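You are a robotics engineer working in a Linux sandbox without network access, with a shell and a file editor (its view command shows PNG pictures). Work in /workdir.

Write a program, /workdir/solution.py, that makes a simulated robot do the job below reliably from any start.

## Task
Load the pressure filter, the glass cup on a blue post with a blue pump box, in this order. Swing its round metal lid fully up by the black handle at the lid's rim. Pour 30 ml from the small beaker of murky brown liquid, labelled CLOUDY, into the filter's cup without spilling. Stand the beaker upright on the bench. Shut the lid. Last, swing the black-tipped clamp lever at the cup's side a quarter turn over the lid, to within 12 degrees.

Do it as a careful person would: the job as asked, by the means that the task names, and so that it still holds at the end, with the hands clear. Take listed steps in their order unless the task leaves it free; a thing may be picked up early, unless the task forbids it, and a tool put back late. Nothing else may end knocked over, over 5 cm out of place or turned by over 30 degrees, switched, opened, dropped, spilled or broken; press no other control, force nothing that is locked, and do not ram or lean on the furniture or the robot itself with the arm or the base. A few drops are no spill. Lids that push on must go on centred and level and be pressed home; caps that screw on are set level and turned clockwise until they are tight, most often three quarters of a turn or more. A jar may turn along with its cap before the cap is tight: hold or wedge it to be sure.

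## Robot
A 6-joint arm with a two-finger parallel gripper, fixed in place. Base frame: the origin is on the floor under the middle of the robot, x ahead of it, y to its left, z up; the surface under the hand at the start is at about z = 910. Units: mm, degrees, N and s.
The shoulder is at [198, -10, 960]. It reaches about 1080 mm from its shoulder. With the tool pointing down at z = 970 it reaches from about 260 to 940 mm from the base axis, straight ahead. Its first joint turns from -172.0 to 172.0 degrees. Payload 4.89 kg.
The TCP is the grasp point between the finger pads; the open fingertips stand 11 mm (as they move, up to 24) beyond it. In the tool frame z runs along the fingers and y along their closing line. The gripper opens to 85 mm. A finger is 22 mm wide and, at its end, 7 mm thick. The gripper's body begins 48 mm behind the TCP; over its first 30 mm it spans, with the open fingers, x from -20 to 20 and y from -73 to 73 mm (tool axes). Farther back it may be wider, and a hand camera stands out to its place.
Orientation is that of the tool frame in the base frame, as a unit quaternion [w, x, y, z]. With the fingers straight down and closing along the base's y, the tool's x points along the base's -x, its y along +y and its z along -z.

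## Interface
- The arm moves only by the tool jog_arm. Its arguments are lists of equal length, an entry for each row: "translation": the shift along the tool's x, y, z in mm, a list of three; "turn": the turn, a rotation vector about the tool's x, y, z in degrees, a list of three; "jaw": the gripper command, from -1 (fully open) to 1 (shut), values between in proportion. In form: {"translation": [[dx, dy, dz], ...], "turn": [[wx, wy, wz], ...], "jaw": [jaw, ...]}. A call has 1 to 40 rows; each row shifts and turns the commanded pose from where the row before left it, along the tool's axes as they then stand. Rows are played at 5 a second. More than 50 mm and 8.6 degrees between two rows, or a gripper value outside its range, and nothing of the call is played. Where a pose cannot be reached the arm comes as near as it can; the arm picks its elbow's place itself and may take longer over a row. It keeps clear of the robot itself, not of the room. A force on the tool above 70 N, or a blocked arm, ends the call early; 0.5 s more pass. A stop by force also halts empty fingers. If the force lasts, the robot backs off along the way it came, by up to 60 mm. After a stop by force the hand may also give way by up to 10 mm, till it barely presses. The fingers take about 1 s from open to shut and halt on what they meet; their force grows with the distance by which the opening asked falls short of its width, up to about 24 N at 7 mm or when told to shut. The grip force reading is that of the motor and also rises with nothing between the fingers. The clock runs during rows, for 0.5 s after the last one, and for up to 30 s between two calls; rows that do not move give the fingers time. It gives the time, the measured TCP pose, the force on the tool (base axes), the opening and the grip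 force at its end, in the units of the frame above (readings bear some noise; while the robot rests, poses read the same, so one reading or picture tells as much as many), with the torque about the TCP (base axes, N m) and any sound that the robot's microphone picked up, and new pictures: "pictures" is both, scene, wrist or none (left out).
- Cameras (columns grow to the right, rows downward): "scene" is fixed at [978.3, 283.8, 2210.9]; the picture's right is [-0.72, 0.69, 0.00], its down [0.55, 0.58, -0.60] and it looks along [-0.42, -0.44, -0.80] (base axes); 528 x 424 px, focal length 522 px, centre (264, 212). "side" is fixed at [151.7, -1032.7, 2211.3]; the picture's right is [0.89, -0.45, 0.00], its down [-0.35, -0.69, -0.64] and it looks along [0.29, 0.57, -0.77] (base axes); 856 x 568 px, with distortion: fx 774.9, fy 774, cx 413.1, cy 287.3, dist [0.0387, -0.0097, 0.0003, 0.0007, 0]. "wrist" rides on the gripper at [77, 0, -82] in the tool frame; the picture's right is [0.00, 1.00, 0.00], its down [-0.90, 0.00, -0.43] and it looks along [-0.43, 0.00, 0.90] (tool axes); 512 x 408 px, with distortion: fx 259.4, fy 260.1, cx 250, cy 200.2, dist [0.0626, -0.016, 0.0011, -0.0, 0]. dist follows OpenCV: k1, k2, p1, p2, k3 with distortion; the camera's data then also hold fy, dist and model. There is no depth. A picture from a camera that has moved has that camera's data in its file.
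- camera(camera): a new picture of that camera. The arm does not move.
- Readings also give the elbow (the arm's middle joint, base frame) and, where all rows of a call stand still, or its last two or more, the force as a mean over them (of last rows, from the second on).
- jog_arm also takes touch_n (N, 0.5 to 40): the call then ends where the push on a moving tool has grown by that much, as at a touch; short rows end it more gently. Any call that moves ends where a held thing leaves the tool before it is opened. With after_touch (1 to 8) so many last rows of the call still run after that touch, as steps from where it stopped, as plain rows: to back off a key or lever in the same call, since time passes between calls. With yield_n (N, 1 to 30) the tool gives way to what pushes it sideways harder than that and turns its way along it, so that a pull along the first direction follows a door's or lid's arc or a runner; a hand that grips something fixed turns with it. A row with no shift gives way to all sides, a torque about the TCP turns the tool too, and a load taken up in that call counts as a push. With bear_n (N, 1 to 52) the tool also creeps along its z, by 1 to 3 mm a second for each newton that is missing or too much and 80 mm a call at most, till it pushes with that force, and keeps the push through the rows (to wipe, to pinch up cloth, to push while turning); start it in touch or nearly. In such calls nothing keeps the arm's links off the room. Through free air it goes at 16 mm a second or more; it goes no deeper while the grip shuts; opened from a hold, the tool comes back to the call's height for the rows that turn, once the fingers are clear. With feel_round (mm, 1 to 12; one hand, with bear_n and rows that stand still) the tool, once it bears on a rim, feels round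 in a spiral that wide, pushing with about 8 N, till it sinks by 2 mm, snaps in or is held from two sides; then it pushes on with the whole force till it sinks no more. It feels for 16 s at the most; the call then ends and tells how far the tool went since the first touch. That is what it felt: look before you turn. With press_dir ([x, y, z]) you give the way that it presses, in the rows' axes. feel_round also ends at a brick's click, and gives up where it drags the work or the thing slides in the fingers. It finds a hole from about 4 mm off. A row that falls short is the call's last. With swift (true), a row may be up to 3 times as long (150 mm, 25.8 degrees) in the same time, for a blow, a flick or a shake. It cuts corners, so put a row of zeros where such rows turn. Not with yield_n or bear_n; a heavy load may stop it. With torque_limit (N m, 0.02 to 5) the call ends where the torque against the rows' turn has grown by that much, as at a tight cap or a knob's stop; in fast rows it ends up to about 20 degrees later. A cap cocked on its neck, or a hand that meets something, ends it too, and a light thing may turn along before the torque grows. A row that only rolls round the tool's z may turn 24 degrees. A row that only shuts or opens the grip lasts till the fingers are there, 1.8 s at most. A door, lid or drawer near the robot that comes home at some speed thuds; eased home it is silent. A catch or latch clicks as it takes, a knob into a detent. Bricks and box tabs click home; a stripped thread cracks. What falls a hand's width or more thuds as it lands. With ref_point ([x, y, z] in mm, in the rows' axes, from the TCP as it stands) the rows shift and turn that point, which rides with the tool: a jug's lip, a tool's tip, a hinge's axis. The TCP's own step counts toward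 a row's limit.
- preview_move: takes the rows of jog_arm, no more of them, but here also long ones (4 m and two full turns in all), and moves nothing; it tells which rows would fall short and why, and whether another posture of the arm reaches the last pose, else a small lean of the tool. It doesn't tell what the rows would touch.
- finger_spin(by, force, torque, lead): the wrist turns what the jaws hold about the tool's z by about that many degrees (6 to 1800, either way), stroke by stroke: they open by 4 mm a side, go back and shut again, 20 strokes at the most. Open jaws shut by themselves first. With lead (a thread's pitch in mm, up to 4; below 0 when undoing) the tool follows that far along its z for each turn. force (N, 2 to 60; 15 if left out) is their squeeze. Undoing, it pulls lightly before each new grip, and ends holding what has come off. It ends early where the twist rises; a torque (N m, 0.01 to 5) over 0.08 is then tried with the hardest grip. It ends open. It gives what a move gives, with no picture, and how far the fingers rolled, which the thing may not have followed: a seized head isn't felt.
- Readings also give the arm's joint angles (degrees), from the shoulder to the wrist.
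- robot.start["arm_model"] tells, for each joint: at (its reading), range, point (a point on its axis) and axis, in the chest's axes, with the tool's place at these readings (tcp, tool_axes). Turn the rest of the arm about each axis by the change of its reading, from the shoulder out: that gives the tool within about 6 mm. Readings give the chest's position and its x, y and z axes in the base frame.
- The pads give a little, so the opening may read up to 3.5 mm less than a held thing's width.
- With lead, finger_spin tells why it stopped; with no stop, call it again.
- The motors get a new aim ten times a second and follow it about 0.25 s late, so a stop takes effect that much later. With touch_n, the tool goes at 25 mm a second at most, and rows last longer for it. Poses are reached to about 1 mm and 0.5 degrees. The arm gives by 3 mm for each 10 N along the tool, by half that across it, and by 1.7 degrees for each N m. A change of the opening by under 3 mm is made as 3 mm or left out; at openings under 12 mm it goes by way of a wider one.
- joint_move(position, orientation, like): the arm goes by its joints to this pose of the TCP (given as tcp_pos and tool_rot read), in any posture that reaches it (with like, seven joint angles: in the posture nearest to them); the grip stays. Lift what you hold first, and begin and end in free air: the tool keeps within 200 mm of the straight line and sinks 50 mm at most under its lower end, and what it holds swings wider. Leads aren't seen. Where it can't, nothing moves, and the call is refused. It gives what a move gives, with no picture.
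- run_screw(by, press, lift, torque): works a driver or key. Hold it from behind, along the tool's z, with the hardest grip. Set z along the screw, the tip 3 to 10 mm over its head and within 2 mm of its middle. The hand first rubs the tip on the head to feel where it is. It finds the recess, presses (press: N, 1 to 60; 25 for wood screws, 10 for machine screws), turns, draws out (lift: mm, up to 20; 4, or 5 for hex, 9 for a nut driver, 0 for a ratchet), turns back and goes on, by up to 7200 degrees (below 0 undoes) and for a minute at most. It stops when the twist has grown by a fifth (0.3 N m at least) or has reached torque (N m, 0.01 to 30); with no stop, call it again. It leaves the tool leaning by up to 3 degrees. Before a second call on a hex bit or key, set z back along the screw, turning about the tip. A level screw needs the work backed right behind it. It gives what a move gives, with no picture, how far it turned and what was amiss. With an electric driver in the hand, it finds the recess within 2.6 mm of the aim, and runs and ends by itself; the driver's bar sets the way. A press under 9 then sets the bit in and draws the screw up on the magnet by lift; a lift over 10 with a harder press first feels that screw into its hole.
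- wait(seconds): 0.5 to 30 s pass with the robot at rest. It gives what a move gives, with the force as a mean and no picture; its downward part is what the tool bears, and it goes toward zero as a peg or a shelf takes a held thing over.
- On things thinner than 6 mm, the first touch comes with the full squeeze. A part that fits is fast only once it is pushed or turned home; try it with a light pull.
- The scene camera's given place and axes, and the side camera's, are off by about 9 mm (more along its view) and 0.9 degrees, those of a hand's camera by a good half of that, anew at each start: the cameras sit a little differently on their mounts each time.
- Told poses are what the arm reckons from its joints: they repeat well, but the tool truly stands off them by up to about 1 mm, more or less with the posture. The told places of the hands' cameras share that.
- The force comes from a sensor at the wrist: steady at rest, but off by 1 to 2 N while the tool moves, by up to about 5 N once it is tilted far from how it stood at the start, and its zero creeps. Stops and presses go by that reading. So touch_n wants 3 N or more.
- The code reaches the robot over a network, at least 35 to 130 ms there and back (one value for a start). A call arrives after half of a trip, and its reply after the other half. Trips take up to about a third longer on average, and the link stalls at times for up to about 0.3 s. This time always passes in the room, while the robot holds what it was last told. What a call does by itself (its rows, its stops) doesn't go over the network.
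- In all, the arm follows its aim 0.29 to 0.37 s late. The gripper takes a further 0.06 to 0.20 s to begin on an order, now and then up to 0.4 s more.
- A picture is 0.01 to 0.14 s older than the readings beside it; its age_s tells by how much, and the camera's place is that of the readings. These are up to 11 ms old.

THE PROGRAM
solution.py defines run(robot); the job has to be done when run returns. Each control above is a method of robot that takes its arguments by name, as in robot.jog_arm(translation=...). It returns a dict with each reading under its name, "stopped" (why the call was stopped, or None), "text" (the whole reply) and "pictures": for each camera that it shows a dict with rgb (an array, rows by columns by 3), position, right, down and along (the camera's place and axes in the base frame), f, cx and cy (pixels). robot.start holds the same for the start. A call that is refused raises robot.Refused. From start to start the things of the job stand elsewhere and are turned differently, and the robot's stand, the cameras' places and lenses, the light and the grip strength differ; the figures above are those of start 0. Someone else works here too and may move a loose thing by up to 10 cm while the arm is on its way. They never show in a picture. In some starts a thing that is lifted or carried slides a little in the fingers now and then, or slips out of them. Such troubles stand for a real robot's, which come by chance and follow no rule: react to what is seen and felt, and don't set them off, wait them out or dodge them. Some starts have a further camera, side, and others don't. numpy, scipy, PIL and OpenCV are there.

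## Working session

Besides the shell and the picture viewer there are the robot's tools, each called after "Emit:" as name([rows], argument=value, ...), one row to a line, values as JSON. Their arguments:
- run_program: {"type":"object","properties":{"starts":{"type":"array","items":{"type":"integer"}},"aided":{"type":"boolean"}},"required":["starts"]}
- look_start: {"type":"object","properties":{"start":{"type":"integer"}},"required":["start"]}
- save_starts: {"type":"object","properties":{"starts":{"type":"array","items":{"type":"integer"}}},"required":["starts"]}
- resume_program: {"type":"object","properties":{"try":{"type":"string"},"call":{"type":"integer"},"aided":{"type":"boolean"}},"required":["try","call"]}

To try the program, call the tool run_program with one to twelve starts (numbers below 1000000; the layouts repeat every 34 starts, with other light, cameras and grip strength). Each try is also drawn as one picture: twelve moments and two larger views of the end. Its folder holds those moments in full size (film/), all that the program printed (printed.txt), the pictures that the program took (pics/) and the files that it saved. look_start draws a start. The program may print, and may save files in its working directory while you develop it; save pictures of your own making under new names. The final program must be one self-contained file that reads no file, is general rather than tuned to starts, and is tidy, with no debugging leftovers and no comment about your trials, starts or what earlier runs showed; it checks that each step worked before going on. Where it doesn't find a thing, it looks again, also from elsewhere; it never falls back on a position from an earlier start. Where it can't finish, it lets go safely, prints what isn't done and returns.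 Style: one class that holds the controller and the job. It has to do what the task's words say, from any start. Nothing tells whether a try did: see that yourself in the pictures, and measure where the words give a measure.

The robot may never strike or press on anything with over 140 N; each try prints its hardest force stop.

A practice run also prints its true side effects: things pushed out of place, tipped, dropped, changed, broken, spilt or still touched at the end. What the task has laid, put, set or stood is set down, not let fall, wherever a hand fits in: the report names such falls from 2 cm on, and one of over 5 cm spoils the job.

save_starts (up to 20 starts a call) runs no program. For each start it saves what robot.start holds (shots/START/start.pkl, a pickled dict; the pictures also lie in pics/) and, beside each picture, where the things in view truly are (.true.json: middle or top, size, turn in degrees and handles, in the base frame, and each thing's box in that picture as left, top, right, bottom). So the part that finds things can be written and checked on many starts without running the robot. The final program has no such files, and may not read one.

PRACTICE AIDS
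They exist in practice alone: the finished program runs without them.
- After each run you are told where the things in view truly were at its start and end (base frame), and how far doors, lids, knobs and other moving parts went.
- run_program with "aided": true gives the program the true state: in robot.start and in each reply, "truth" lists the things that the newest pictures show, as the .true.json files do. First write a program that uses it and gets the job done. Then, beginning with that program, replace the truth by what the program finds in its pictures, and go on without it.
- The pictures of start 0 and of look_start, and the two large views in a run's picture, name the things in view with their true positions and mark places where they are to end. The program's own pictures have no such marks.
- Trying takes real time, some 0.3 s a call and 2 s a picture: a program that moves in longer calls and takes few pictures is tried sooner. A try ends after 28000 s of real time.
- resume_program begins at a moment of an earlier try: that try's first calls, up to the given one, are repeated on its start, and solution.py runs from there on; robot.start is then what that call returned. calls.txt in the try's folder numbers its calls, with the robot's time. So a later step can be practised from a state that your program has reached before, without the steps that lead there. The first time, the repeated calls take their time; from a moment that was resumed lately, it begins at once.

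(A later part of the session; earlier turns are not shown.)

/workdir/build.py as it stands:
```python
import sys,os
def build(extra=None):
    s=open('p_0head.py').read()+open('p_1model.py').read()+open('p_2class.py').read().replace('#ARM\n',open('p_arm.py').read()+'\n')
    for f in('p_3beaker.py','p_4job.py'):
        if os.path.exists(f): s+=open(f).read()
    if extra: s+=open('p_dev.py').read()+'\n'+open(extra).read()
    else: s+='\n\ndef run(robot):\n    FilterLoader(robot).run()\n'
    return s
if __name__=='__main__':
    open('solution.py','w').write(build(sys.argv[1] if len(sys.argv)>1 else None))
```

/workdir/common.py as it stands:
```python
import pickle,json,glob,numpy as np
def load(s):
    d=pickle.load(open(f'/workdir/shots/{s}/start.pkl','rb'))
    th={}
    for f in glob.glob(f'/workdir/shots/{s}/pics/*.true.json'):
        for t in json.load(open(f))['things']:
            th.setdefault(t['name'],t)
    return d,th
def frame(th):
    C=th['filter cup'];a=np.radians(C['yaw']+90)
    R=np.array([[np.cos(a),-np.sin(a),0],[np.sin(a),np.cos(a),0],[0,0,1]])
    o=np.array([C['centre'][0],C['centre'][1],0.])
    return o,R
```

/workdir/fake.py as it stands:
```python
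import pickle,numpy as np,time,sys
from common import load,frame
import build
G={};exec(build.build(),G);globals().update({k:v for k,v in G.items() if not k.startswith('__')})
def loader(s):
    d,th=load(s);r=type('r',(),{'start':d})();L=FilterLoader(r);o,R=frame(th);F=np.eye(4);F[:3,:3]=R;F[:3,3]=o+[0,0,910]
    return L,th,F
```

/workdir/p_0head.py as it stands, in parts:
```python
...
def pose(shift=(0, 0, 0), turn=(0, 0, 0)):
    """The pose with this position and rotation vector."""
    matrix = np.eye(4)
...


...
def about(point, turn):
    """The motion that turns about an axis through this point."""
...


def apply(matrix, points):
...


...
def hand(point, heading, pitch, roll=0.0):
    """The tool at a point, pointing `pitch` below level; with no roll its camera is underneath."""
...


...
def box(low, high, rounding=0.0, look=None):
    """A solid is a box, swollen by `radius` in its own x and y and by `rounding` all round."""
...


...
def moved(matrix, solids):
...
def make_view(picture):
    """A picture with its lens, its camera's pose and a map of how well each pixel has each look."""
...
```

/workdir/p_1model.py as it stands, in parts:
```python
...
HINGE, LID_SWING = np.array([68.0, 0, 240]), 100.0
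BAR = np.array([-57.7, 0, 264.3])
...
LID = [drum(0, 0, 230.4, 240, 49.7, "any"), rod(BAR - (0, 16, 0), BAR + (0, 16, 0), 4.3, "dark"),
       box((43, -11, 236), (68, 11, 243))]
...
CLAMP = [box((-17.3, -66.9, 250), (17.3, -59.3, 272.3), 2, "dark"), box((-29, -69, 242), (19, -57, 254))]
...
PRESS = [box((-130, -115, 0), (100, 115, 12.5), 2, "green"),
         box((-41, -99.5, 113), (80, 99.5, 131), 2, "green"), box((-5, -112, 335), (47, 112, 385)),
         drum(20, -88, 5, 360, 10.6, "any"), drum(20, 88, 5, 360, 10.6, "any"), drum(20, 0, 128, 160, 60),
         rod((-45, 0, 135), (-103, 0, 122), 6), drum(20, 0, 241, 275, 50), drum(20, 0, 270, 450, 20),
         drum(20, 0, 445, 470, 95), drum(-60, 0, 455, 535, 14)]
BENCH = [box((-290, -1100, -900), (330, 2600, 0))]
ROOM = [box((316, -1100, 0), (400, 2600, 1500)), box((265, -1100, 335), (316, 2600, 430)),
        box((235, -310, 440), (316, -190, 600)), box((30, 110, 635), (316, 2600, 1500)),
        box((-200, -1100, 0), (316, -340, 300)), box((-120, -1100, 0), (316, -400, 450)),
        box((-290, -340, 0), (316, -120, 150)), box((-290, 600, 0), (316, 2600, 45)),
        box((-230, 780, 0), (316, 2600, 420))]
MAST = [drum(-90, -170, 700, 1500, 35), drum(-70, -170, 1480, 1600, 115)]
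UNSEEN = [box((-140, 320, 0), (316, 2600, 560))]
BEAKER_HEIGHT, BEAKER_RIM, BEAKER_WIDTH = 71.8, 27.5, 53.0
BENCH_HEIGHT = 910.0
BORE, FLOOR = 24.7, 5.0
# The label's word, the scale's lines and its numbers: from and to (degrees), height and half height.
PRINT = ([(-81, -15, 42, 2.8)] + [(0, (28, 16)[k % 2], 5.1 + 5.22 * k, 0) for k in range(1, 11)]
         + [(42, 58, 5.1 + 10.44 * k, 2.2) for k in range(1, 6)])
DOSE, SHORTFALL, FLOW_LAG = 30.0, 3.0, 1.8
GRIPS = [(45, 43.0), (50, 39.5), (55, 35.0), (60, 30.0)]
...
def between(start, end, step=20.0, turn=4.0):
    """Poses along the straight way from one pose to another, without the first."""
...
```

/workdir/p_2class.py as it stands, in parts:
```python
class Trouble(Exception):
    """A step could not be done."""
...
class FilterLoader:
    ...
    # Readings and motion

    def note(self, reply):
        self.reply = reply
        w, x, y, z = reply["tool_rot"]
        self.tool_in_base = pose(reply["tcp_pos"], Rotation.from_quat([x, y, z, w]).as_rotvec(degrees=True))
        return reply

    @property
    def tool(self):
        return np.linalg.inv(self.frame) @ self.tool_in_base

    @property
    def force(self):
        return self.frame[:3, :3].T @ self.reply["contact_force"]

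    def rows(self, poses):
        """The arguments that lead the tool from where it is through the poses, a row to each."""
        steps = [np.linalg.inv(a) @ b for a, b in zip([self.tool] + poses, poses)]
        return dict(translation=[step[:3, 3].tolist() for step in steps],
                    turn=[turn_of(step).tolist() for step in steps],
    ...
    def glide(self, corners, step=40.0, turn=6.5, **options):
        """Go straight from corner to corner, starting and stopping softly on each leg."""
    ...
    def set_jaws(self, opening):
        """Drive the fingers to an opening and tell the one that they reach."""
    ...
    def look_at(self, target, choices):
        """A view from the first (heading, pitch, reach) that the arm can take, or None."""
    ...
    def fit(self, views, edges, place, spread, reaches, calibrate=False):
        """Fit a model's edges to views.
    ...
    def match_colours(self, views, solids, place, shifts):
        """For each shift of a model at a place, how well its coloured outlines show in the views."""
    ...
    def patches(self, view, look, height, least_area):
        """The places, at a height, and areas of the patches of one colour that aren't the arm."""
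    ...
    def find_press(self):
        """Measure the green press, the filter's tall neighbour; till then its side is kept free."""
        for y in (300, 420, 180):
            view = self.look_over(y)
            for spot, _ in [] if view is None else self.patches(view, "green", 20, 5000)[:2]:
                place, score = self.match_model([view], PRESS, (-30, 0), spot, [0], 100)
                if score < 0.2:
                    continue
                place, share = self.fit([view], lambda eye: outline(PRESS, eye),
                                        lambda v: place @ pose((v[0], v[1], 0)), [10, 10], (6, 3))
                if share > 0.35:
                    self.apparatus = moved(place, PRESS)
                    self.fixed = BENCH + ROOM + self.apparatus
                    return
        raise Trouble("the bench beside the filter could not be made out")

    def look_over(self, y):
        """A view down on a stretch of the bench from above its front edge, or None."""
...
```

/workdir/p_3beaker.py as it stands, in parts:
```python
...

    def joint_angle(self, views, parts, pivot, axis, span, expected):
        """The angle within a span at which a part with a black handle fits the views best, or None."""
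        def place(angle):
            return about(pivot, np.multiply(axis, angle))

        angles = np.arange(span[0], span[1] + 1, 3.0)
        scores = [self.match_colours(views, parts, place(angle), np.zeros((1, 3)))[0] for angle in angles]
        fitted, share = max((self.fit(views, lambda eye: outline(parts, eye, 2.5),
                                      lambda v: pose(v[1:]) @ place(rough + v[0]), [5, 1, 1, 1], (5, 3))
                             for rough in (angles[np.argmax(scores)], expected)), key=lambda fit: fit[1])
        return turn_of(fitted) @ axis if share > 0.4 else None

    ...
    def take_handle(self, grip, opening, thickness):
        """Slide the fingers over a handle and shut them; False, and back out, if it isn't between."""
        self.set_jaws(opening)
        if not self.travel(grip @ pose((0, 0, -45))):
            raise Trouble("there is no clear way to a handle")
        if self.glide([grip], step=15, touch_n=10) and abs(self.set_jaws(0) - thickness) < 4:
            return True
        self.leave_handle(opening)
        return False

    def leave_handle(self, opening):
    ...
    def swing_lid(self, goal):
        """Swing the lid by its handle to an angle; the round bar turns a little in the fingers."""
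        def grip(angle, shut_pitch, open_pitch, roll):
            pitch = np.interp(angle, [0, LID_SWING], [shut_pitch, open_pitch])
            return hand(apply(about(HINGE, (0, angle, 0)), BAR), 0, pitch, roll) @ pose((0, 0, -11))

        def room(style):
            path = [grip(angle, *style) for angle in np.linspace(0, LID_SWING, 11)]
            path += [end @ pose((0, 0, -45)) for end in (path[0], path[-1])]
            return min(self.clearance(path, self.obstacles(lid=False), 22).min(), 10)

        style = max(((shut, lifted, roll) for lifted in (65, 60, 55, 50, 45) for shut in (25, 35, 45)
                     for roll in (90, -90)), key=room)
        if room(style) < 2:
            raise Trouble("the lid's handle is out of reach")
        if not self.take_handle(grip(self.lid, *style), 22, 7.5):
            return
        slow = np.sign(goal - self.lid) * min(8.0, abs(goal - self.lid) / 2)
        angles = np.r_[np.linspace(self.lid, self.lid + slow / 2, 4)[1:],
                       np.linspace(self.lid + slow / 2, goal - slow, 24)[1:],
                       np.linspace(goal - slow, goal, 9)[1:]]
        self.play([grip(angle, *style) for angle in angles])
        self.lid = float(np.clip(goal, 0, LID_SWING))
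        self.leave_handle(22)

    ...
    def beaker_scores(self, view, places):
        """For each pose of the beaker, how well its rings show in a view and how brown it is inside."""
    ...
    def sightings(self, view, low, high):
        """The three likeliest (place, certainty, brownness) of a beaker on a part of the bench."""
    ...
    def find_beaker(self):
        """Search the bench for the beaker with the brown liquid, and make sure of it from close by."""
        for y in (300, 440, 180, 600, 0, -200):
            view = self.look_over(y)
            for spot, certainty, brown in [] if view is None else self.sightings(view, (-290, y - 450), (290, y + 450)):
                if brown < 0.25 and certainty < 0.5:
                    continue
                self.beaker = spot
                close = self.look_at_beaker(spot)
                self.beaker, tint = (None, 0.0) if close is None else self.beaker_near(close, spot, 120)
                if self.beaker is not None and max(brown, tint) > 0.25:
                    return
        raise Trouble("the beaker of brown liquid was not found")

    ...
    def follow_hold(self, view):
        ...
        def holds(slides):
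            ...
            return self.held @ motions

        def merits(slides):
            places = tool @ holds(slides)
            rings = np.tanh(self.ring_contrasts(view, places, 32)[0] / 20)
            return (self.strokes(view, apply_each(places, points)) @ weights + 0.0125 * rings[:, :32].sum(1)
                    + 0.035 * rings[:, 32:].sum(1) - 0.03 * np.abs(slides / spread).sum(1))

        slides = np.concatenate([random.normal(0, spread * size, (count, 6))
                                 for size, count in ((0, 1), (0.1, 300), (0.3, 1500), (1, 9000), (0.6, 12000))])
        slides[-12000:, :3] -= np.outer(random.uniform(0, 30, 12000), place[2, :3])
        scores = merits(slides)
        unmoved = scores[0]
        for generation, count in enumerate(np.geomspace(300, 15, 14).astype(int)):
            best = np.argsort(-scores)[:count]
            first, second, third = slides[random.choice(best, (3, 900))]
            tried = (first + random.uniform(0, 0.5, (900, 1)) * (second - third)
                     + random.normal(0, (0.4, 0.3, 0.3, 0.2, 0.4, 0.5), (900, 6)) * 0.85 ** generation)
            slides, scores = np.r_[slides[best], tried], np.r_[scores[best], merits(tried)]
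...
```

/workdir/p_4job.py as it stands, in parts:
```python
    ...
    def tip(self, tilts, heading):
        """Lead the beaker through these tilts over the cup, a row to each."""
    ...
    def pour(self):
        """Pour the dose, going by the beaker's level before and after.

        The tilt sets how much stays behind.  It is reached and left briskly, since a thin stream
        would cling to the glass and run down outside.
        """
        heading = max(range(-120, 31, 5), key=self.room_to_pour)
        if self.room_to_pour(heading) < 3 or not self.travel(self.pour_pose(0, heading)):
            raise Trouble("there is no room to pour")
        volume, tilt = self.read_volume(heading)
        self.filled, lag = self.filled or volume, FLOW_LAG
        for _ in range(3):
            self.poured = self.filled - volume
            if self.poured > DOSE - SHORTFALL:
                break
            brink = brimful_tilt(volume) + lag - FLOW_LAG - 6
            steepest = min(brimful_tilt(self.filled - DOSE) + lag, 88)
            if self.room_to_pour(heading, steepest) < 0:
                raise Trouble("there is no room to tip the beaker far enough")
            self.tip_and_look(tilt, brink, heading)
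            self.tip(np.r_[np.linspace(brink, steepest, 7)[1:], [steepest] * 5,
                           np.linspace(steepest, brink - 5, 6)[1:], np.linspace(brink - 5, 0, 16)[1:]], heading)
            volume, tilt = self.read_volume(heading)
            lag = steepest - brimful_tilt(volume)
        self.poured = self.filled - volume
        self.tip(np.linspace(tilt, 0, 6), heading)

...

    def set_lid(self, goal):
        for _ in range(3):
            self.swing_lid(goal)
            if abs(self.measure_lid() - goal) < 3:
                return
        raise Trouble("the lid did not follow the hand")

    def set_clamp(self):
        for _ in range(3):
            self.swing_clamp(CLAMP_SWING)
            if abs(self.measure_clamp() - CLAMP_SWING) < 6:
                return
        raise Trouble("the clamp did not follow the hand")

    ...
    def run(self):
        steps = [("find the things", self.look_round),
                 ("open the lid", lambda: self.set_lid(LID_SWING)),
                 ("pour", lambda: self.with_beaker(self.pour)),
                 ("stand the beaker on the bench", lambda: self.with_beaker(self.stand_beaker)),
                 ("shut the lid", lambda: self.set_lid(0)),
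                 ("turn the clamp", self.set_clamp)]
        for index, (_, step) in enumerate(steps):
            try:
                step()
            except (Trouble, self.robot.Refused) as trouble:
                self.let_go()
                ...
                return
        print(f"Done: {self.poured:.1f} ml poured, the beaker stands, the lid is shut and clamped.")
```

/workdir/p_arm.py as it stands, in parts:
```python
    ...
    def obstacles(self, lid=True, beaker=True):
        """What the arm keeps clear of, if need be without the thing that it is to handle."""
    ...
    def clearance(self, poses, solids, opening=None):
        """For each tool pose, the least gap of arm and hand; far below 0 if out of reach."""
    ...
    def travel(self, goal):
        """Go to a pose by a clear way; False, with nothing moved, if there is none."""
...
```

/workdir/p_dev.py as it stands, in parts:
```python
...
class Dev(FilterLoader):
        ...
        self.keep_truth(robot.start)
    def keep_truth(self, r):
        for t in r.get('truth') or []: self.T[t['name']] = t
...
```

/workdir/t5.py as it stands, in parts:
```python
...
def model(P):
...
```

```bash
cd /workdir && python3 - <<'E'
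def sub(f,a,b,n=1):
    s=open(f).read(); assert s.count(a)==n,(f,a,s.count(a)); open(f,'w').write(s.replace(a,b))
sub('p_3beaker.py','''        """Slide the fingers over a handle and shut them; False, and back out, if it isn't between."""
        self.set_jaws(opening)
        if not self.travel(grip @ pose((0, 0, -45))):
            raise Trouble("there is no clear way to a handle")
        if self.glide([grip], step=15, touch_n=10) and abs(self.set_jaws(0) - thickness) < 4:
            return True
        self.leave_handle(opening)
        return False
''','''        """Slide the fingers over a handle and shut them; where they bump, try a little to each side."""
        self.set_jaws(opening)
        if not self.travel(grip @ pose((0, 0, -45))):
            raise Trouble("there is no clear way to a handle")
        for aside in (0, 2.5, -2.5):
            way = [grip @ pose((0, aside, -back)) for back in (40, 0)]
            if self.glide(way, step=15, touch_n=10) and abs(self.set_jaws(0) - thickness) < 4:
                return True
            self.leave_handle(opening)
        return False
''')
sub('p_3beaker.py','self.obstacles(lid=False), 22).min(), 10)','self.obstacles(lid=False), 18).min(), 10)')
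sub('p_3beaker.py','grip(self.lid, *style), 22, 7.5)','grip(self.lid, *style), 18, 7.5)')
sub('p_3beaker.py','self.leave_handle(22)','self.leave_handle(18)')
sub('p_3beaker.py','''        for y in (300, 440, 180, 600, 0, -200):
            view = self.look_over(y)
''','''        least_brown = 0.2 if self.filled is None else 0.06
        for y in (300, 440, 180, 600, 0, -200):
            view = self.look_over(y)
''')
sub('p_3beaker.py','max(brown, tint) > 0.25:','max(brown, tint) > least_brown:')
E
cat > t36.py <<'E'
from fake import *
import collections
for s in range(34):
    L,th,F=loader(s); L.frame=F; L.fixed=BENCH+ROOM+moved(pose((0,460,0)),PRESS)
    def grip(angle, shut_pitch, open_pitch, roll):
        pitch = np.interp(angle, [0, LID_SWING], [shut_pitch, open_pitch])
        return hand(apply(about(HINGE, (0, angle, 0)), BAR), 0, pitch, roll) @ pose((0, 0, -11))
    def room(style):
        path = [grip(angle, *style) for angle in np.linspace(0, LID_SWING, 11)]
        path += [end @ pose((0, 0, -45)) for end in (path[0], path[-1])]
        return min(L.clearance(path, L.obstacles(lid=False), 18).min(), 10)
    st=max(((a,b,r) for b in (65,60,55,50,45) for a in (25,35,45) for r in (90,-90)),key=room)
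    print(s,st,round(room(st),1),round(np.hypot(*F[:2,3])),end=' | ')
E
python3 t36.py
```

```text
0 (25, 65, 90) 10 731 | 1 (25, 65, 90) 10 661 | 2 (25, 65, 90) 10 721 | 3 (25, 65, 90) 10 732 | 4 (25, 65, 90) 10 643 | 5 (25, 65, 90) 10 756 | 6 (25, 65, 90) 10 726 | 7 (25, 65, 90) 10 646 | 8 (25, 65, 90) 10 661 | 9 (25, 65, 90) 10 615 | 10 (25, 65, 90) 10 740 | 11 (25, 65, 90) 10 770 | 12 (25, 65, 90) 10 732 | 13 (25, 65, 90) 10 646 | 14 (25, 65, 90) 10 770 | 15 (25, 65, 90) 10 681 | 16 (25, 65, 90) 10 703 | 17 (25, 65, 90) 10 661 | 18 (25, 65, 90) 10 705 | 19 (25, 65, 90) 10 721 | 20 (25, 65, 90) 10 675 | 21 (25, 65, 90) 10 720 | 22 (25, 65, 90) 10 702 | 23 (25, 65, 90) 10 705 | 24 (25, 60, 90) 10 791 | 25 (25, 65, 90) 10 675 | 26 (25, 65, 90) 10 723 | 27 (25, 65, 90) 10 671 | 28 (25, 65, 90) 10 694 | 29 (25, 65, 90) 10 671 | 30 (25, 65, 90) 10 694 | 31 (25, 65, 90) 10 740 | 32 (25, 65, 90) 10 731 | 33 (25, 65, 90) 10 723 | 
```

```bash
cd /workdir && python3 build.py && awk 'length>108{print FILENAME":"FNR": "length}' p_0head.py p_1model.py p_2class.py p_arm.py p_3beaker.py p_4job.py; awk 'length>100' solution.py | wc -l; wc -l solution.py; python3 -m pyflakes solution.py 2>&1 | head; python3 - <<'E'
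import ast,re
s=open('/workdir/solution.py').read();t=ast.parse(s)
names=[n.name for n in ast.walk(t) if isinstance(n,(ast.FunctionDef,ast.ClassDef))]+re.findall(r'\b[A-Z][A-Z_]{2,}\b',s)
print({n for n in names if len(re.findall(r'\b'+n+r'\b',s))<2})
E
awk 'length>108' solution.py
```

```text
p_0head.py:180: 112
p_1model.py:97: 109
p_2class.py:25: 115
p_2class.py:238: 109
p_2class.py:291: 119
p_arm.py:11: 112
p_arm.py:26: 112
p_3beaker.py:19: 116
p_3beaker.py:20: 114
p_3beaker.py:30: 119
p_3beaker.py:87: 109
p_3beaker.py:135: 111
p_3beaker.py:136: 122
p_3beaker.py:158: 120
p_3beaker.py:177: 112
p_3beaker.py:181: 109
p_3beaker.py:250: 110
p_3beaker.py:277: 112
p_4job.py:91: 112
84
1250 solution.py
python3.13: No module named pyflakes
{'INTER_LINEAR', 'force', '__init__', 'CC_STAT_AREA'}
                brown=np.min([(red - blue - 0.05) / 0.1, (0.65 - red + blue) / 0.1, (red - green + 0.04) / 0.04,
    return np.concatenate(parts), np.repeat([half == 0 for *_, half in PRINT], [len(part) for part in parts])
        self.tool_in_camera = np.linalg.inv(make_view(robot.start["pictures"]["wrist"])["eye"]) @ self.tool_in_base
                        np.linalg.norm(np.cross(model["tcp"] - wrist2, along)), (model["tcp"] - wrist2) @ along]
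        bend = np.arccos(((forward ** 2 + high ** 2 - upper ** 2 - fore ** 2) / (2 * upper * fore)).clip(-1, 1))
                    raise Trouble(f"the arm was stopped on the way to its lookout ({self.reply['stopped']})")
            view = self.look_at((0, 0, 225), [(heading * k, pitch - d, reach) for k in (1, 0.6) for d in (0, 10, -10)])
            view = self.look_at((25, 0, 280), [(heading, pitch, 250) for heading in headings for pitch in (45, 55)])
            angle = None if view is None else self.joint_angle([view], LID, HINGE, (0, 1, 0), (-3, 105), self.lid)
            angle = None if view is None else self.joint_angle([view], CLAMP, KNOB, (0, 0, -1), (-12, 102), self.clamp)
        style = max(((heading, pitch) for pitch in (90, 80, 100, 70, 110) for heading in (0, 180)), key=room)
            place, share = self.fit([view], beaker_edges, lambda v: pose(spots[best] + v), [5, 5, 0.3], (5, 3))
            found.append((place[:3, 3] * (1, 1, 0), min(share, self.beaker_scores(view, place[None])[0][0]), brown[best]))
            for spot, certainty, brown in [] if view is None else self.sightings(view, (-290, y - 450), (290, y + 450)):
        poses = np.array([pose(spot, (0, 0, heading)) @ np.linalg.inv(holds[rank]) for heading, rank in styles])
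        merit = [min(gap, 14) - 3 * rank - 0.04 * abs(heading) for gap, (heading, rank) in zip(gaps, styles)]
        covered = (front < 0) & (angle > -92) & (angle < 64) & ((angle > -7) | (np.abs(near[:, 2] - 42) < 11))
                                 for size, count in ((0, 1), (0.1, 300), (0.3, 1500), (1, 9000), (0.6, 12000))])
                           np.linspace(steepest, brink - 5, 6)[1:], np.linspace(brink - 5, 0, 16)[1:]], heading)
```

```bash
cd /workdir && python3 - <<'E'
def sub(f,a,b,n=1):
    s=open(f).read(); assert s.count(a)==n,(f,a,s.count(a)); open(f,'w').write(s.replace(a,b))
sub('p_0head.py','''                brown=np.min([(red - blue - 0.05) / 0.1, (0.65 - red + blue) / 0.1, (red - green + 0.04) / 0.04,
                              (green - blue - 0.01) / 0.04, (1.25 - grey / level) / 0.25], 0))
''','''                brown=np.min([(red - blue - 0.05) / 0.1, (0.65 - red + blue) / 0.1,
                              (red - green + 0.04) / 0.04, (green - blue - 0.01) / 0.04,
                              (1.25 - grey / level) / 0.25], 0))
''')
sub('p_1model.py','''    return np.concatenate(parts), np.repeat([half == 0 for *_, half in PRINT], [len(part) for part in parts])
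''','''    thin = np.repeat([half == 0 for *_, half in PRINT], [len(part) for part in parts])
    return np.concatenate(parts), thin
''')
sub('p_2class.py','''        self.tool_in_camera = np.linalg.inv(make_view(robot.start["pictures"]["wrist"])["eye"]) @ self.tool_in_base
''','''        camera = make_view(robot.start["pictures"]["wrist"])["eye"]
        self.tool_in_camera = np.linalg.inv(camera) @ self.tool_in_base
''')
sub('p_2class.py','''    @property
    def force(self):
        return self.frame[:3, :3].T @ self.reply["contact_force"]

''','')
sub('p_dev.py','''    def keep_truth(self, r):''','''    @property
    def force(self): return self.frame[:3, :3].T @ self.reply["contact_force"]
    def keep_truth(self, r):''')
sub('p_2class.py','''f"the arm was stopped on the way to its lookout ({self.reply['stopped']})"''','''f"the arm was stopped on its way ({self.reply['stopped']})"''')
sub('p_2class.py','''            view = self.look_at((0, 0, 225), [(heading * k, pitch - d, reach) for k in (1, 0.6) for d in (0, 10, -10)])
''','''            view = self.look_at((0, 0, 225), [(heading * part, pitch - less, reach)
                                              for part in (1, 0.6) for less in (0, 10, -10)])
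''')
sub('p_arm.py','''                        np.linalg.norm(np.cross(model["tcp"] - wrist2, along)), (model["tcp"] - wrist2) @ along]
''','''                        np.linalg.norm(np.cross(model["tcp"] - wrist2, along)),
                        (model["tcp"] - wrist2) @ along]
''')
sub('p_arm.py','''        bend = np.arccos(((forward ** 2 + high ** 2 - upper ** 2 - fore ** 2) / (2 * upper * fore)).clip(-1, 1))
''','''        cosine = (forward ** 2 + high ** 2 - upper ** 2 - fore ** 2) / (2 * upper * fore)
        bend = np.arccos(cosine.clip(-1, 1))
''')
f='p_3beaker.py'
sub(f,'''    def joint_angle(self, views, parts, pivot, axis, span, expected):
        """The angle within a span at which a part with a black handle fits the views best, or None."""
        def place(angle):
            return about(pivot, np.multiply(axis, angle))

        angles = np.arange(span[0], span[1] + 1, 3.0)
        scores = [self.match_colours(views, parts, place(angle), np.zeros((1, 3)))[0] for angle in angles]
        fitted, share = max((self.fit(views, lambda''','''    def joint_angle(self, view, parts, pivot, axis, span, expected):
        """The angle within a span at which a part with a black handle fits a view best, or None."""
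        def place(angle):
            return about(pivot, np.multiply(axis, angle))

        if view is None:
            return None
        angles = np.arange(span[0], span[1] + 1, 3.0)
        scores = [self.match_colours([view], parts, place(angle), np.zeros((1, 3)))[0] for angle in angles]
        fitted, share = max((self.fit([view], lambda''')
sub(f,'''            view = self.look_at((25, 0, 280), [(heading, pitch, 250) for heading in headings for pitch in (45, 55)])
            angle = None if view is None else self.joint_angle([view], LID, HINGE, (0, 1, 0), (-3, 105), self.lid)
''','''            view = self.look_at((25, 0, 280), [(heading, pitch, 250)
                                               for heading in headings for pitch in (45, 55)])
            angle = self.joint_angle(view, LID, HINGE, (0, 1, 0), (-3, 105), self.lid)
''')
sub(f,'''None if view is None else self.joint_angle([view], CLAMP,''','''self.joint_angle(view, CLAMP,''')
sub(f,'''        style = max(((heading, pitch) for pitch in (90, 80, 100, 70, 110) for heading in (0, 180)), key=room)
''','''        style = max(((heading, pitch) for pitch in (90, 80, 100, 70, 110) for heading in (0, 180)),
                    key=room)
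''')
sub(f,'''            place, share = self.fit([view], beaker_edges, lambda v: pose(spots[best] + v), [5, 5, 0.3], (5, 3))
            found.append((place[:3, 3] * (1, 1, 0), min(share, self.beaker_scores(view, place[None])[0][0]), brown[best]))
''','''            place, share = self.fit([view], beaker_edges, lambda v: pose(spots[best] + v),
                                    [5, 5, 0.3], (5, 3))
            certainty = min(share, self.beaker_scores(view, place[None])[0][0])
            found.append((place[:3, 3] * (1, 1, 0), certainty, brown[best]))
''')
sub(f,'''            for spot, certainty, brown in [] if view is None else self.sightings(view, (-290, y - 450), (290, y + 450)):
''','''            if view is None:
                continue
            for spot, certainty, brown in self.sightings(view, (-290, y - 450), (290, y + 450)):
''')
sub(f,'''        poses = np.array([pose(spot, (0, 0, heading)) @ np.linalg.inv(holds[rank]) for heading, rank in styles])
''','''        poses = np.array([pose(spot, (0, 0, heading)) @ np.linalg.inv(holds[rank])
                          for heading, rank in styles])
''')
sub(f,'''        merit = [min(gap, 14) - 3 * rank - 0.04 * abs(heading) for gap, (heading, rank) in zip(gaps, styles)]
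''','''        merit = np.minimum(gaps, 14) - [3 * rank + 0.04 * abs(heading) for heading, rank in styles]
''')
sub(f,'''        covered = (front < 0) & (angle > -92) & (angle < 64) & ((angle > -7) | (np.abs(near[:, 2] - 42) < 11))
''','''        covered = (front < 0) & (angle > -92) & (angle < 64)
        covered &= (angle > -7) | (np.abs(near[:, 2] - 42) < 11)
''')
sub(f,'''        slides = np.concatenate([random.normal(0, spread * size, (count, 6))
                                 for size, count in ((0, 1), (0.1, 300), (0.3, 1500), (1, 9000), (0.6, 12000))])
''','''        guesses = ((0, 1), (0.1, 300), (0.3, 1500), (1, 9000), (0.6, 12000))
        slides = np.concatenate([random.normal(0, spread * size, (count, 6)) for size, count in guesses])
''')
f='p_4job.py'
sub(f,'''            self.tip(np.r_[np.linspace(brink, steepest, 7)[1:], [steepest] * 5,
                           np.linspace(steepest, brink - 5, 6)[1:], np.linspace(brink - 5, 0, 16)[1:]], heading)
''','''            there = np.r_[np.linspace(brink, steepest, 7)[1:], [steepest] * 5]
            back = np.r_[np.linspace(steepest, brink - 5, 6)[1:], np.linspace(brink - 5, 0, 16)[1:]]
            self.tip(np.r_[there, back], heading)
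''')
sub(f,'''        print(f"Done: {self.poured:.1f} ml poured, the beaker stands, the lid is shut and clamped.")
''','''        print(f"{self.poured:.1f} ml are poured, the beaker stands, and the lid is shut and clamped.")
        if abs(self.poured - DOSE) > DOSE_MARGIN:
            print(f"Not done: the dose is more than {DOSE_MARGIN:.0f} ml off the {DOSE:.0f} ml asked for.")
''')
sub(f,'DOSE - SHORTFALL','DOSE - DOSE_MARGIN')
sub('p_1model.py','DOSE, SHORTFALL, FLOW_LAG','DOSE, DOSE_MARGIN, FLOW_LAG')
sub(f,'''    def set_lid(self, goal):
''','''    def set_lid(self, goal):
        """Swing the lid until it is seen to stand at the goal."""
''')
sub(f,'''    def set_clamp(self):
''','''    def set_clamp(self):
        """Swing the clamp until it is seen to lie over the lid."""
''')
sub('p_2class.py','''            for spot, _ in [] if view is None else self.patches(view, "green", 20, 5000)[:2]:
''','''            if view is None:
                continue
            for spot, _ in self.patches(view, "green", 20, 5000)[:2]:
''')
sub('p_1model.py','''BENCH = [box((-290''','''# Spaces that the arm keeps out of: the wall, its fittings and the other equipment on the bench.
BENCH = [box((-290''')
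sub('p_1model.py','''MAST = [drum''','''# The robot's own camera mast, in the base frame, and the stretch of bench not yet looked at.
MAST = [drum''')
sub('p_1model.py','''BEAKER_HEIGHT, BEAKER_RIM, BEAKER_WIDTH = 71.8, 27.5, 53.0
BENCH_HEIGHT = 910.0
BORE, FLOOR = 24.7, 5.0
''','''BENCH_HEIGHT = 910.0

# The beaker: its outside, and the radius and floor of its inside.
BEAKER_HEIGHT, BEAKER_RIM, BEAKER_WIDTH = 71.8, 27.5, 53.0
BORE, FLOOR = 24.7, 5.0
''')
sub('p_1model.py','''DOSE, DOSE_MARGIN, FLOW_LAG = 30.0, 3.0, 1.8
GRIPS =''','''
# A short pour has to go FLOW_LAG degrees past the tilt at which the rest would stand at the brim.
DOSE, DOSE_MARGIN, FLOW_LAG = 30.0, 3.0, 1.8
# Ways to grip the beaker: the hand's pitch and the height on the glass.
GRIPS =''')
E
python3 build.py && python3 -c "import solution" && awk 'length>108' solution.py
```

```text
(no output)
```

Emit:
run_program(starts=[113])

```text
start 113: the program ran to its end; ended at 200 s after 95 calls; force stops 0; side effects: none; picture: runs/019_start113/film.png
truly, at the start (base frame, mm): lid of the pressure filter middle [769.0, -20.0, 1147.0], turned to -0.0 degrees (shut 0.0, open 100.0); small beaker middle [579.0, 379.0, 946.0], turned 112.0 degrees; filter cup middle [770.0, -20.0, 1109.0], turned -90.0 degrees; extraction bench worktop top [788.0, 725.0, 910.0], turned -90.0 degrees; lid clamp of the pressure filter middle [766.0, -83.0, 1164.0], turned to 0.0 degrees (shut 0.0, open 90.0)
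truly, at the end (base frame, mm): lid of the pressure filter middle [769.0, -20.0, 1147.0], turned to -0.0 degrees (shut 0.0, open 100.0); small beaker middle [580.0, 379.0, 946.0], turned 110.0 degrees; filter cup middle [770.0, -20.0, 1109.0], turned -90.0 degrees; extraction bench worktop top [788.0, 725.0, 910.0], turned -90.0 degrees; lid clamp of the pressure filter middle [770.0, -79.0, 1164.0], turned to 89.4 degrees (shut 0.0, open 90.0); filter pad middle [769.0, -19.0, 1091.0], turned 90.0 degrees; power dial of the extraction isolator middle [1018.0, -270.0, 1420.0], turned to 90.0 degrees (shut 0.0, open 90.0); measuring jug middle [921.0, -230.0, 975.0], turned 180.0 degrees; pump switch of the pressure filter middle [701.0, 105.0, 971.0], turned to -0.0 degrees (shut 0.0, open 50.0); head of the copper still middle [750.0, -492.0, 1204.0], turned to -0.0 degrees (shut 0.0, open 92.0); small beaker middle [610.0, -270.0, 946.0], turned 90.0 degrees
truly, parts that move: lid of the pressure filter turns from 0 (shut) to 100 (open) degrees: -0 at the start, -0 to 100 on the way, -0 at the end; lid clamp of the pressure filter turns from 0 (shut) to 90 (open) degrees: 0 at the start, 0 to 89.4 on the way, 89.4 at the end; pump switch of the pressure filter turns from 0 (shut) to 50 (open) degrees: -0 at the start, -0 to -0 on the way, -0 at the end; power dial of the extraction isolator turns from 0 (shut) to 90 (open) degrees: 90 at the start, 90 to 90 on the way, 90 at the end; platen of the peel press slides from 0 (shut) to 100 (open) mm: 0 at the start, 0 to 0 on the way, 0 at the end; handwheel of the peel press turns from 0 (shut) to 1080 (open) degrees: 0 at the start, 0 to 0 on the way, 0 at the end; head of the copper still turns from 0 (shut) to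 92 (open) degrees: -0 at the start, -0 to -0 on the way, -0 at the end; top right extraction bench drawer slides from 0 (shut) to 475 (open) mm: 0 at the start, 0 to 0 on the way, 0 at the end
28.9 ml are poured, the beaker stands, and the lid is shut and clamped.
```

```bash
cd /workdir && cp solution.py good_019.py && ls runs/019_start113/pics | grep png | tr '\n' ' '; cat runs/019_start113/pics/$(ls runs/019_start113/pics | grep json | tail -1) | head -c 700
```

```text
000_scene.png 000_side.png 000_wrist.png 003_wrist.png 007_wrist.png 011_wrist.png 014_wrist.png 019_wrist.png 023_wrist.png 026_wrist.png 030_wrist.png 044_wrist.png 049_wrist.png 052_wrist.png 055_wrist.png 057_wrist.png 063_wrist.png 066_wrist.png 068_wrist.png 071_wrist.png 075_wrist.png 077_wrist.png 080_wrist.png 084_wrist.png 087_wrist.png 091_wrist.png 104_wrist.png 117_wrist.png {"position": [689.6, -84.3, 1342.7], "right": [0.0011, 1.0, -0.0058], "down": [0.8136, 0.0026, 0.5815], "along": [0.5815, -0.0054, -0.8135], "f": 259.4, "cx": 250.0, "cy": 200.2, "fy": 260.1, "dist": [0.0626, -0.016, 0.0011, -0.0, 0], "model": "radial", "age_s": 0.045}
```

Emit:
run_program(starts=[114,116,117,118,119,121])

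```text
start 114: the program ran to its end; ended at 218 s after 112 calls; force stops 0; side effects: none; picture: runs/020_start114/film.png
truly, at the start (base frame, mm): lid of the pressure filter middle [719.0, 130.0, 1147.0], turned to -0.0 degrees (shut 0.0, open 100.0); small beaker middle [610.0, 309.0, 946.0], turned 10.0 degrees; filter cup middle [720.0, 130.0, 1109.0], turned -90.0 degrees; extraction bench worktop top [738.0, 875.0, 910.0], turned -90.0 degrees; lid clamp of the pressure filter middle [716.0, 67.0, 1164.0], turned to 0.0 degrees (shut 0.0, open 90.0)
truly, at the end (base frame, mm): lid of the pressure filter middle [719.0, 130.0, 1147.0], turned to -0.0 degrees (shut 0.0, open 100.0); small beaker middle [605.0, 306.0, 946.0], turned -1.0 degrees; filter cup middle [720.0, 130.0, 1109.0], turned -90.0 degrees; lid clamp of the pressure filter middle [720.0, 72.0, 1164.0], turned to 89.8 degrees (shut 0.0, open 90.0); filter pad middle [721.0, 131.0, 1092.0], turned 90.0 degrees; power dial of the extraction isolator middle [968.0, -120.0, 1420.0], turned to 90.0 degrees (shut 0.0, open 90.0); measuring jug middle [871.0, -80.0, 975.0], turned -180.0 degrees; pump switch of the pressure filter middle [651.0, 255.0, 971.0], turned to -0.0 degrees (shut 0.0, open 50.0); head of the copper still middle [700.0, -341.0, 1204.0], turned to -0.0 degrees (shut 0.0, open 92.0)
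truly, parts that move: lid of the pressure filter turns from 0 (shut) to 100 (open) degrees: -0 at the start, -0 to 100 on the way, -0 at the end; lid clamp of the pressure filter turns from 0 (shut) to 90 (open) degrees: 0 at the start, 0 to 89.8 on the way, 89.8 at the end; pump switch of the pressure filter turns from 0 (shut) to 50 (open) degrees: -0 at the start, -0 to -0 on the way, -0 at the end; power dial of the extraction isolator turns from 0 (shut) to 90 (open) degrees: 90 at the start, 90 to 90 on the way, 90 at the end; platen of the peel press slides from 0 (shut) to 100 (open) mm: 0 at the start, 0 to 0 on the way, 0 at the end; handwheel of the peel press turns from 0 (shut) to 1080 (open) degrees: 0 at the start, 0 to 0 on the way, 0 at the end; head of the copper still turns from 0 (shut) to 92 (open) degrees: -0 at the start, -0 to -0 on the way, -0 at the end
30.1 ml are poured, the beaker stands, and the lid is shut and clamped.

start 116: the program ran to its end; ended at 250 s after 123 calls; force stops 0; side effects: none; picture: runs/020_start116/film.png
truly, at the start (base frame, mm): lid of the pressure filter middle [769.0, -20.0, 1147.0], turned to -0.0 degrees (shut 0.0, open 100.0); small beaker middle [587.0, 432.0, 946.0], turned 62.0 degrees; filter cup middle [770.0, -20.0, 1109.0], turned -90.0 degrees; lid clamp of the pressure filter middle [766.0, -83.0, 1164.0], turned to 0.0 degrees (shut 0.0, open 90.0)
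truly, at the end (base frame, mm): lid of the pressure filter middle [769.0, -20.0, 1147.0], turned to -0.0 degrees (shut 0.0, open 100.0); small beaker middle [587.0, 433.0, 946.0], turned 66.0 degrees; filter cup middle [770.0, -20.0, 1109.0], turned -90.0 degrees; lid clamp of the pressure filter middle [770.0, -78.0, 1164.0], turned to 90.0 degrees (shut 0.0, open 90.0); filter pad middle [771.0, -20.0, 1090.0], turned 90.0 degrees; power dial of the extraction isolator middle [1018.0, -270.0, 1420.0], turned to 90.0 degrees (shut 0.0, open 90.0); measuring jug middle [921.0, -230.0, 975.0], turned -180.0 degrees; pump switch of the pressure filter middle [701.0, 105.0, 971.0], turned to -0.0 degrees (shut 0.0, open 50.0); small beaker middle [629.0, -270.0, 946.0], turned 90.0 degrees; head of the copper still middle [750.0, -491.0, 1204.0], turned to -0.0 degrees (shut 0.0, open 92.0)
truly, parts that move: lid of the pressure filter turns from 0 (shut) to 100 (open) degrees: -0 at the start, -0 to 100 on the way, -0 at the end; lid clamp of the pressure filter turns from 0 (shut) to 90 (open) degrees: 0 at the start, 0 to 90 on the way, 90 at the end; pump switch of the pressure filter turns from 0 (shut) to 50 (open) degrees: -0 at the start, -0 to -0 on the way, -0 at the end; power dial of the extraction isolator turns from 0 (shut) to 90 (open) degrees: 90 at the start, 90 to 90 on the way, 90 at the end; platen of the peel press slides from 0 (shut) to 100 (open) mm: 0 at the start, 0 to 0 on the way, 0 at the end; handwheel of the peel press turns from 0 (shut) to 1080 (open) degrees: 0 at the start, 0 to 0 on the way, 0 at the end; head of the copper still turns from 0 (shut) to 92 (open) degrees: -0 at the start, -0 to -0 on the way, -0 at the end; crank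 of the resin mill turns from 0 (shut) to 360 (open) degrees: 0 at the start, 0 to 0 on the way, 0 at the end
29.7 ml are poured, the beaker stands, and the lid is shut and clamped.

start 117: the program ran to its end; ended at 212 s after 99 calls; force stops 0; side effects: none; picture: runs/020_start117/film.png
truly, at the start (base frame, mm): lid of the pressure filter middle [558.0, 388.0, 1147.0], turned to -0.0 degrees (shut 0.0, open 100.0); small beaker middle [399.0, 658.0, 946.0], turned 17.0 degrees; filter cup middle [559.0, 389.0, 1109.0], turned -45.0 degrees; extraction bench worktop top [45.0, 928.0, 910.0], turned -45.0 degrees; lid clamp of the pressure filter middle [600.0, 341.0, 1164.0], turned to 0.0 degrees (shut 0.0, open 90.0); handwheel of the peel press middle [237.0, 718.0, 1376.0], turned to 0.0 degrees (shut 0.0, open 1080.0)
truly, at the end (base frame, mm): lid of the pressure filter middle [558.0, 388.0, 1147.0], turned to -0.0 degrees (shut 0.0, open 100.0); small beaker middle [401.0, 658.0, 946.0], turned 16.0 degrees; filter cup middle [559.0, 389.0, 1109.0], turned -45.0 degrees; extraction bench worktop top [45.0, 928.0, 910.0], turned -45.0 degrees; lid clamp of the pressure filter middle [600.0, 348.0, 1164.0], turned to 90.0 degrees (shut 0.0, open 90.0); filter pad middle [558.0, 388.0, 1091.0], turned 135.0 degrees; power dial of the extraction isolator middle [911.0, 387.0, 1420.0], turned to 90.0 degrees (shut 0.0, open 90.0); measuring jug middle [814.0, 347.0, 975.0], turned -135.0 degrees; pump switch of the pressure filter middle [421.0, 428.0, 971.0], turned to -0.0 degrees (shut 0.0, open 50.0); head of the copper still middle [878.0, 41.0, 1204.0], turned to -0.0 degrees (shut 0.0, open 92.0)
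truly, parts that move: lid of the pressure filter turns from 0 (shut) to 100 (open) degrees: -0 at the start, -0 to 100 on the way, -0 at the end; lid clamp of the pressure filter turns from 0 (shut) to 90 (open) degrees: 0 at the start, 0 to 90 on the way, 90 at the end; handwheel of the peel press turns from 0 (shut) to 1080 (open) degrees: 0 at the start, 0 to 0 on the way, 0 at the end; pump switch of the pressure filter turns from 0 (shut) to 50 (open) degrees: -0 at the start, -0 to -0 on the way, -0 at the end; power dial of the extraction isolator turns from 0 (shut) to 90 (open) degrees: 90 at the start, 90 to 90 on the way, 90 at the end; platen of the peel press slides from 0 (shut) to 100 (open) mm: 0 at the start, 0 to 0 on the way, 0 at the end; head of the copper still turns from 0 (shut) to 92 (open) degrees: -0 at the start, -0 to -0 on the way, -0 at the end
29.9 ml are poured, the beaker stands, and the lid is shut and clamped.

start 118: the program ran to its end; ended at 207 s after 95 calls; force stops 0; side effects: none; picture: runs/020_start118/film.png
truly, at the start (base frame, mm): lid of the pressure filter middle [671.0, -205.0, 1147.0], turned to -0.0 degrees (shut 0.0, open 100.0); small beaker middle [835.0, 257.0, 946.0], turned -51.0 degrees; filter cup middle [672.0, -205.0, 1109.0], turned -135.0 degrees; extraction bench worktop top [1211.0, 309.0, 910.0], turned -135.0 degrees; lid clamp of the pressure filter middle [624.0, -247.0, 1164.0], turned to 0.0 degrees (shut 0.0, open 90.0)
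truly, at the end (base frame, mm): lid of the pressure filter middle [671.0, -205.0, 1147.0], turned to -0.0 degrees (shut 0.0, open 100.0); small beaker middle [834.0, 259.0, 946.0], turned -50.0 degrees; filter cup middle [672.0, -205.0, 1109.0], turned -135.0 degrees; extraction bench worktop top [1211.0, 309.0, 910.0], turned -135.0 degrees; lid clamp of the pressure filter middle [630.0, -247.0, 1164.0], turned to 90.0 degrees (shut 0.0, open 90.0); filter pad middle [671.0, -204.0, 1087.0], turned 45.0 degrees; power dial of the extraction isolator middle [670.0, -557.0, 1420.0], turned to 90.0 degrees (shut 0.0, open 90.0); pump switch of the pressure filter middle [711.0, -68.0, 971.0], turned to -0.0 degrees (shut 0.0, open 50.0); measuring jug middle [630.0, -460.0, 975.0], turned 135.0 degrees; head of the copper still middle [324.0, -524.0, 1204.0], turned to -0.0 degrees (shut 0.0, open 92.0)
truly, parts that move: lid of the pressure filter turns from 0 (shut) to 100 (open) degrees: -0 at the start, -0 to 100 on the way, -0 at the end; lid clamp of the pressure filter turns from 0 (shut) to 90 (open) degrees: 0 at the start, 0 to 90 on the way, 90 at the end; pump switch of the pressure filter turns from 0 (shut) to 50 (open) degrees: -0 at the start, -0 to -0 on the way, -0 at the end; power dial of the extraction isolator turns from 0 (shut) to 90 (open) degrees: 90 at the start, 90 to 90 on the way, 90 at the end; platen of the peel press slides from 0 (shut) to 100 (open) mm: 0 at the start, 0 to 0 on the way, 0 at the end; handwheel of the peel press turns from 0 (shut) to 1080 (open) degrees: 0 at the start, 0 to 0 on the way, 0 at the end; head of the copper still turns from 0 (shut) to 92 (open) degrees: -0 at the start, -0 to -0 on the way, -0 at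 the end; top right extraction bench drawer slides from 0 (shut) to 475 (open) mm: 0 at the start, 0 to 0 on the way, 0 at the end
29.3 ml are poured, the beaker stands, and the lid is shut and clamped.

start 119: the program ran to its end; ended at 197 s after 93 calls; force stops 0; side effects: none; picture: runs/020_start119/film.png
truly, at the start (base frame, mm): lid of the pressure filter middle [619.0, 230.0, 1147.0], turned to -0.0 degrees (shut 0.0, open 100.0); small beaker middle [366.0, 637.0, 946.0], turned 175.0 degrees; filter cup middle [620.0, 230.0, 1109.0], turned -90.0 degrees; lid clamp of the pressure filter middle [615.0, 167.0, 1164.0], turned to 0.0 degrees (shut 0.0, open 90.0); head of the copper still middle [600.0, -241.0, 1204.0], turned to -0.0 degrees (shut 0.0, open 92.0)
truly, at the end (base frame, mm): lid of the pressure filter middle [619.0, 230.0, 1147.0], turned to -0.0 degrees (shut 0.0, open 100.0); small beaker middle [365.0, 636.0, 946.0], turned 175.0 degrees; filter cup middle [620.0, 230.0, 1109.0], turned -90.0 degrees; lid clamp of the pressure filter middle [620.0, 172.0, 1164.0], turned to 89.6 degrees (shut 0.0, open 90.0); filter pad middle [619.0, 231.0, 1092.0], turned 90.0 degrees; power dial of the extraction isolator middle [868.0, -20.0, 1420.0], turned to 90.0 degrees (shut 0.0, open 90.0); measuring jug middle [771.0, 20.0, 975.0], turned -180.0 degrees; pump switch of the pressure filter middle [551.0, 355.0, 971.0], turned to -0.0 degrees (shut 0.0, open 50.0); head of the copper still middle [600.0, -241.0, 1204.0], turned to -0.0 degrees (shut 0.0, open 92.0); small beaker middle [452.0, -20.0, 946.0], turned 90.0 degrees
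truly, parts that move: lid of the pressure filter turns from 0 (shut) to 100 (open) degrees: -0 at the start, -0 to 100 on the way, -0 at the end; lid clamp of the pressure filter turns from 0 (shut) to 90 (open) degrees: 0 at the start, 0 to 89.6 on the way, 89.6 at the end; head of the copper still turns from 0 (shut) to 92 (open) degrees: -0 at the start, -0 to -0 on the way, -0 at the end; pump switch of the pressure filter turns from 0 (shut) to 50 (open) degrees: -0 at the start, -0 to -0 on the way, -0 at the end; power dial of the extraction isolator turns from 0 (shut) to 90 (open) degrees: 90 at the start, 90 to 90 on the way, 90 at the end; platen of the peel press slides from 0 (shut) to 100 (open) mm: 0 at the start, 0 to 0 on the way, 0 at the end; handwheel of the peel press turns from 0 (shut) to 1080 (open) degrees: 0 at the start, 0 to 0 on the way, 0 at the end; top right extraction bench drawer slides from 0 (shut) to 475 (open) mm: 0 at the start, 0 to 0 on the way, 0 at the end
29.1 ml are poured, the beaker stands, and the lid is shut and clamped.

start 121: the program ran to its end; ended at 202 s after 93 calls; force stops 0; side effects: none; picture: runs/020_start121/film.png
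truly, at the start (base frame, mm): lid of the pressure filter middle [719.0, 30.0, 1147.0], turned to -0.0 degrees (shut 0.0, open 100.0); small beaker middle [522.0, 493.0, 946.0], turned -176.0 degrees; filter cup middle [720.0, 30.0, 1109.0], turned -90.0 degrees; extraction bench worktop top [738.0, 775.0, 910.0], turned -90.0 degrees; lid clamp of the pressure filter middle [716.0, -33.0, 1164.0], turned to 0.0 degrees (shut 0.0, open 90.0)
truly, at the end (base frame, mm): lid of the pressure filter middle [719.0, 30.0, 1147.0], turned to -0.0 degrees (shut 0.0, open 100.0); small beaker middle [520.0, 492.0, 946.0], turned -177.0 degrees; filter cup middle [720.0, 30.0, 1109.0], turned -90.0 degrees; extraction bench worktop top [738.0, 775.0, 910.0], turned -90.0 degrees; lid clamp of the pressure filter middle [720.0, -28.0, 1164.0], turned to 89.7 degrees (shut 0.0, open 90.0); filter pad middle [719.0, 31.0, 1089.0], turned 90.0 degrees; power dial of the extraction isolator middle [968.0, -220.0, 1420.0], turned to 90.0 degrees (shut 0.0, open 90.0); pump switch of the pressure filter middle [651.0, 155.0, 971.0], turned to -0.0 degrees (shut 0.0, open 50.0); measuring jug middle [871.0, -180.0, 975.0], turned -180.0 degrees; head of the copper still middle [700.0, -441.0, 1204.0], turned to -0.0 degrees (shut 0.0, open 92.0)
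truly, parts that move: lid of the pressure filter turns from 0 (shut) to 100 (open) degrees: -0 at the start, -0 to 100 on the way, -0 at the end; lid clamp of the pressure filter turns from 0 (shut) to 90 (open) degrees: 0 at the start, 0 to 89.7 on the way, 89.7 at the end; pump switch of the pressure filter turns from 0 (shut) to 50 (open) degrees: -0 at the start, -0 to -0 on the way, -0 at the end; power dial of the extraction isolator turns from 0 (shut) to 90 (open) degrees: 90 at the start, 90 to 90 on the way, 90 at the end; platen of the peel press slides from 0 (shut) to 100 (open) mm: 0 at the start, 0 to 0 on the way, 0 at the end; handwheel of the peel press turns from 0 (shut) to 1080 (open) degrees: 0 at the start, 0 to 0 on the way, 0 at the end; head of the copper still turns from 0 (shut) to 92 (open) degrees: -0 at the start, -0 to -0 on the way, -0 at the end; crank of the resin mill turns from 0 (shut) to 360 (open) degrees: 0 at the start, 0 to 0 on the way, 0 at the end
29.3 ml are poured, the beaker stands, and the lid is shut and clamped.
```

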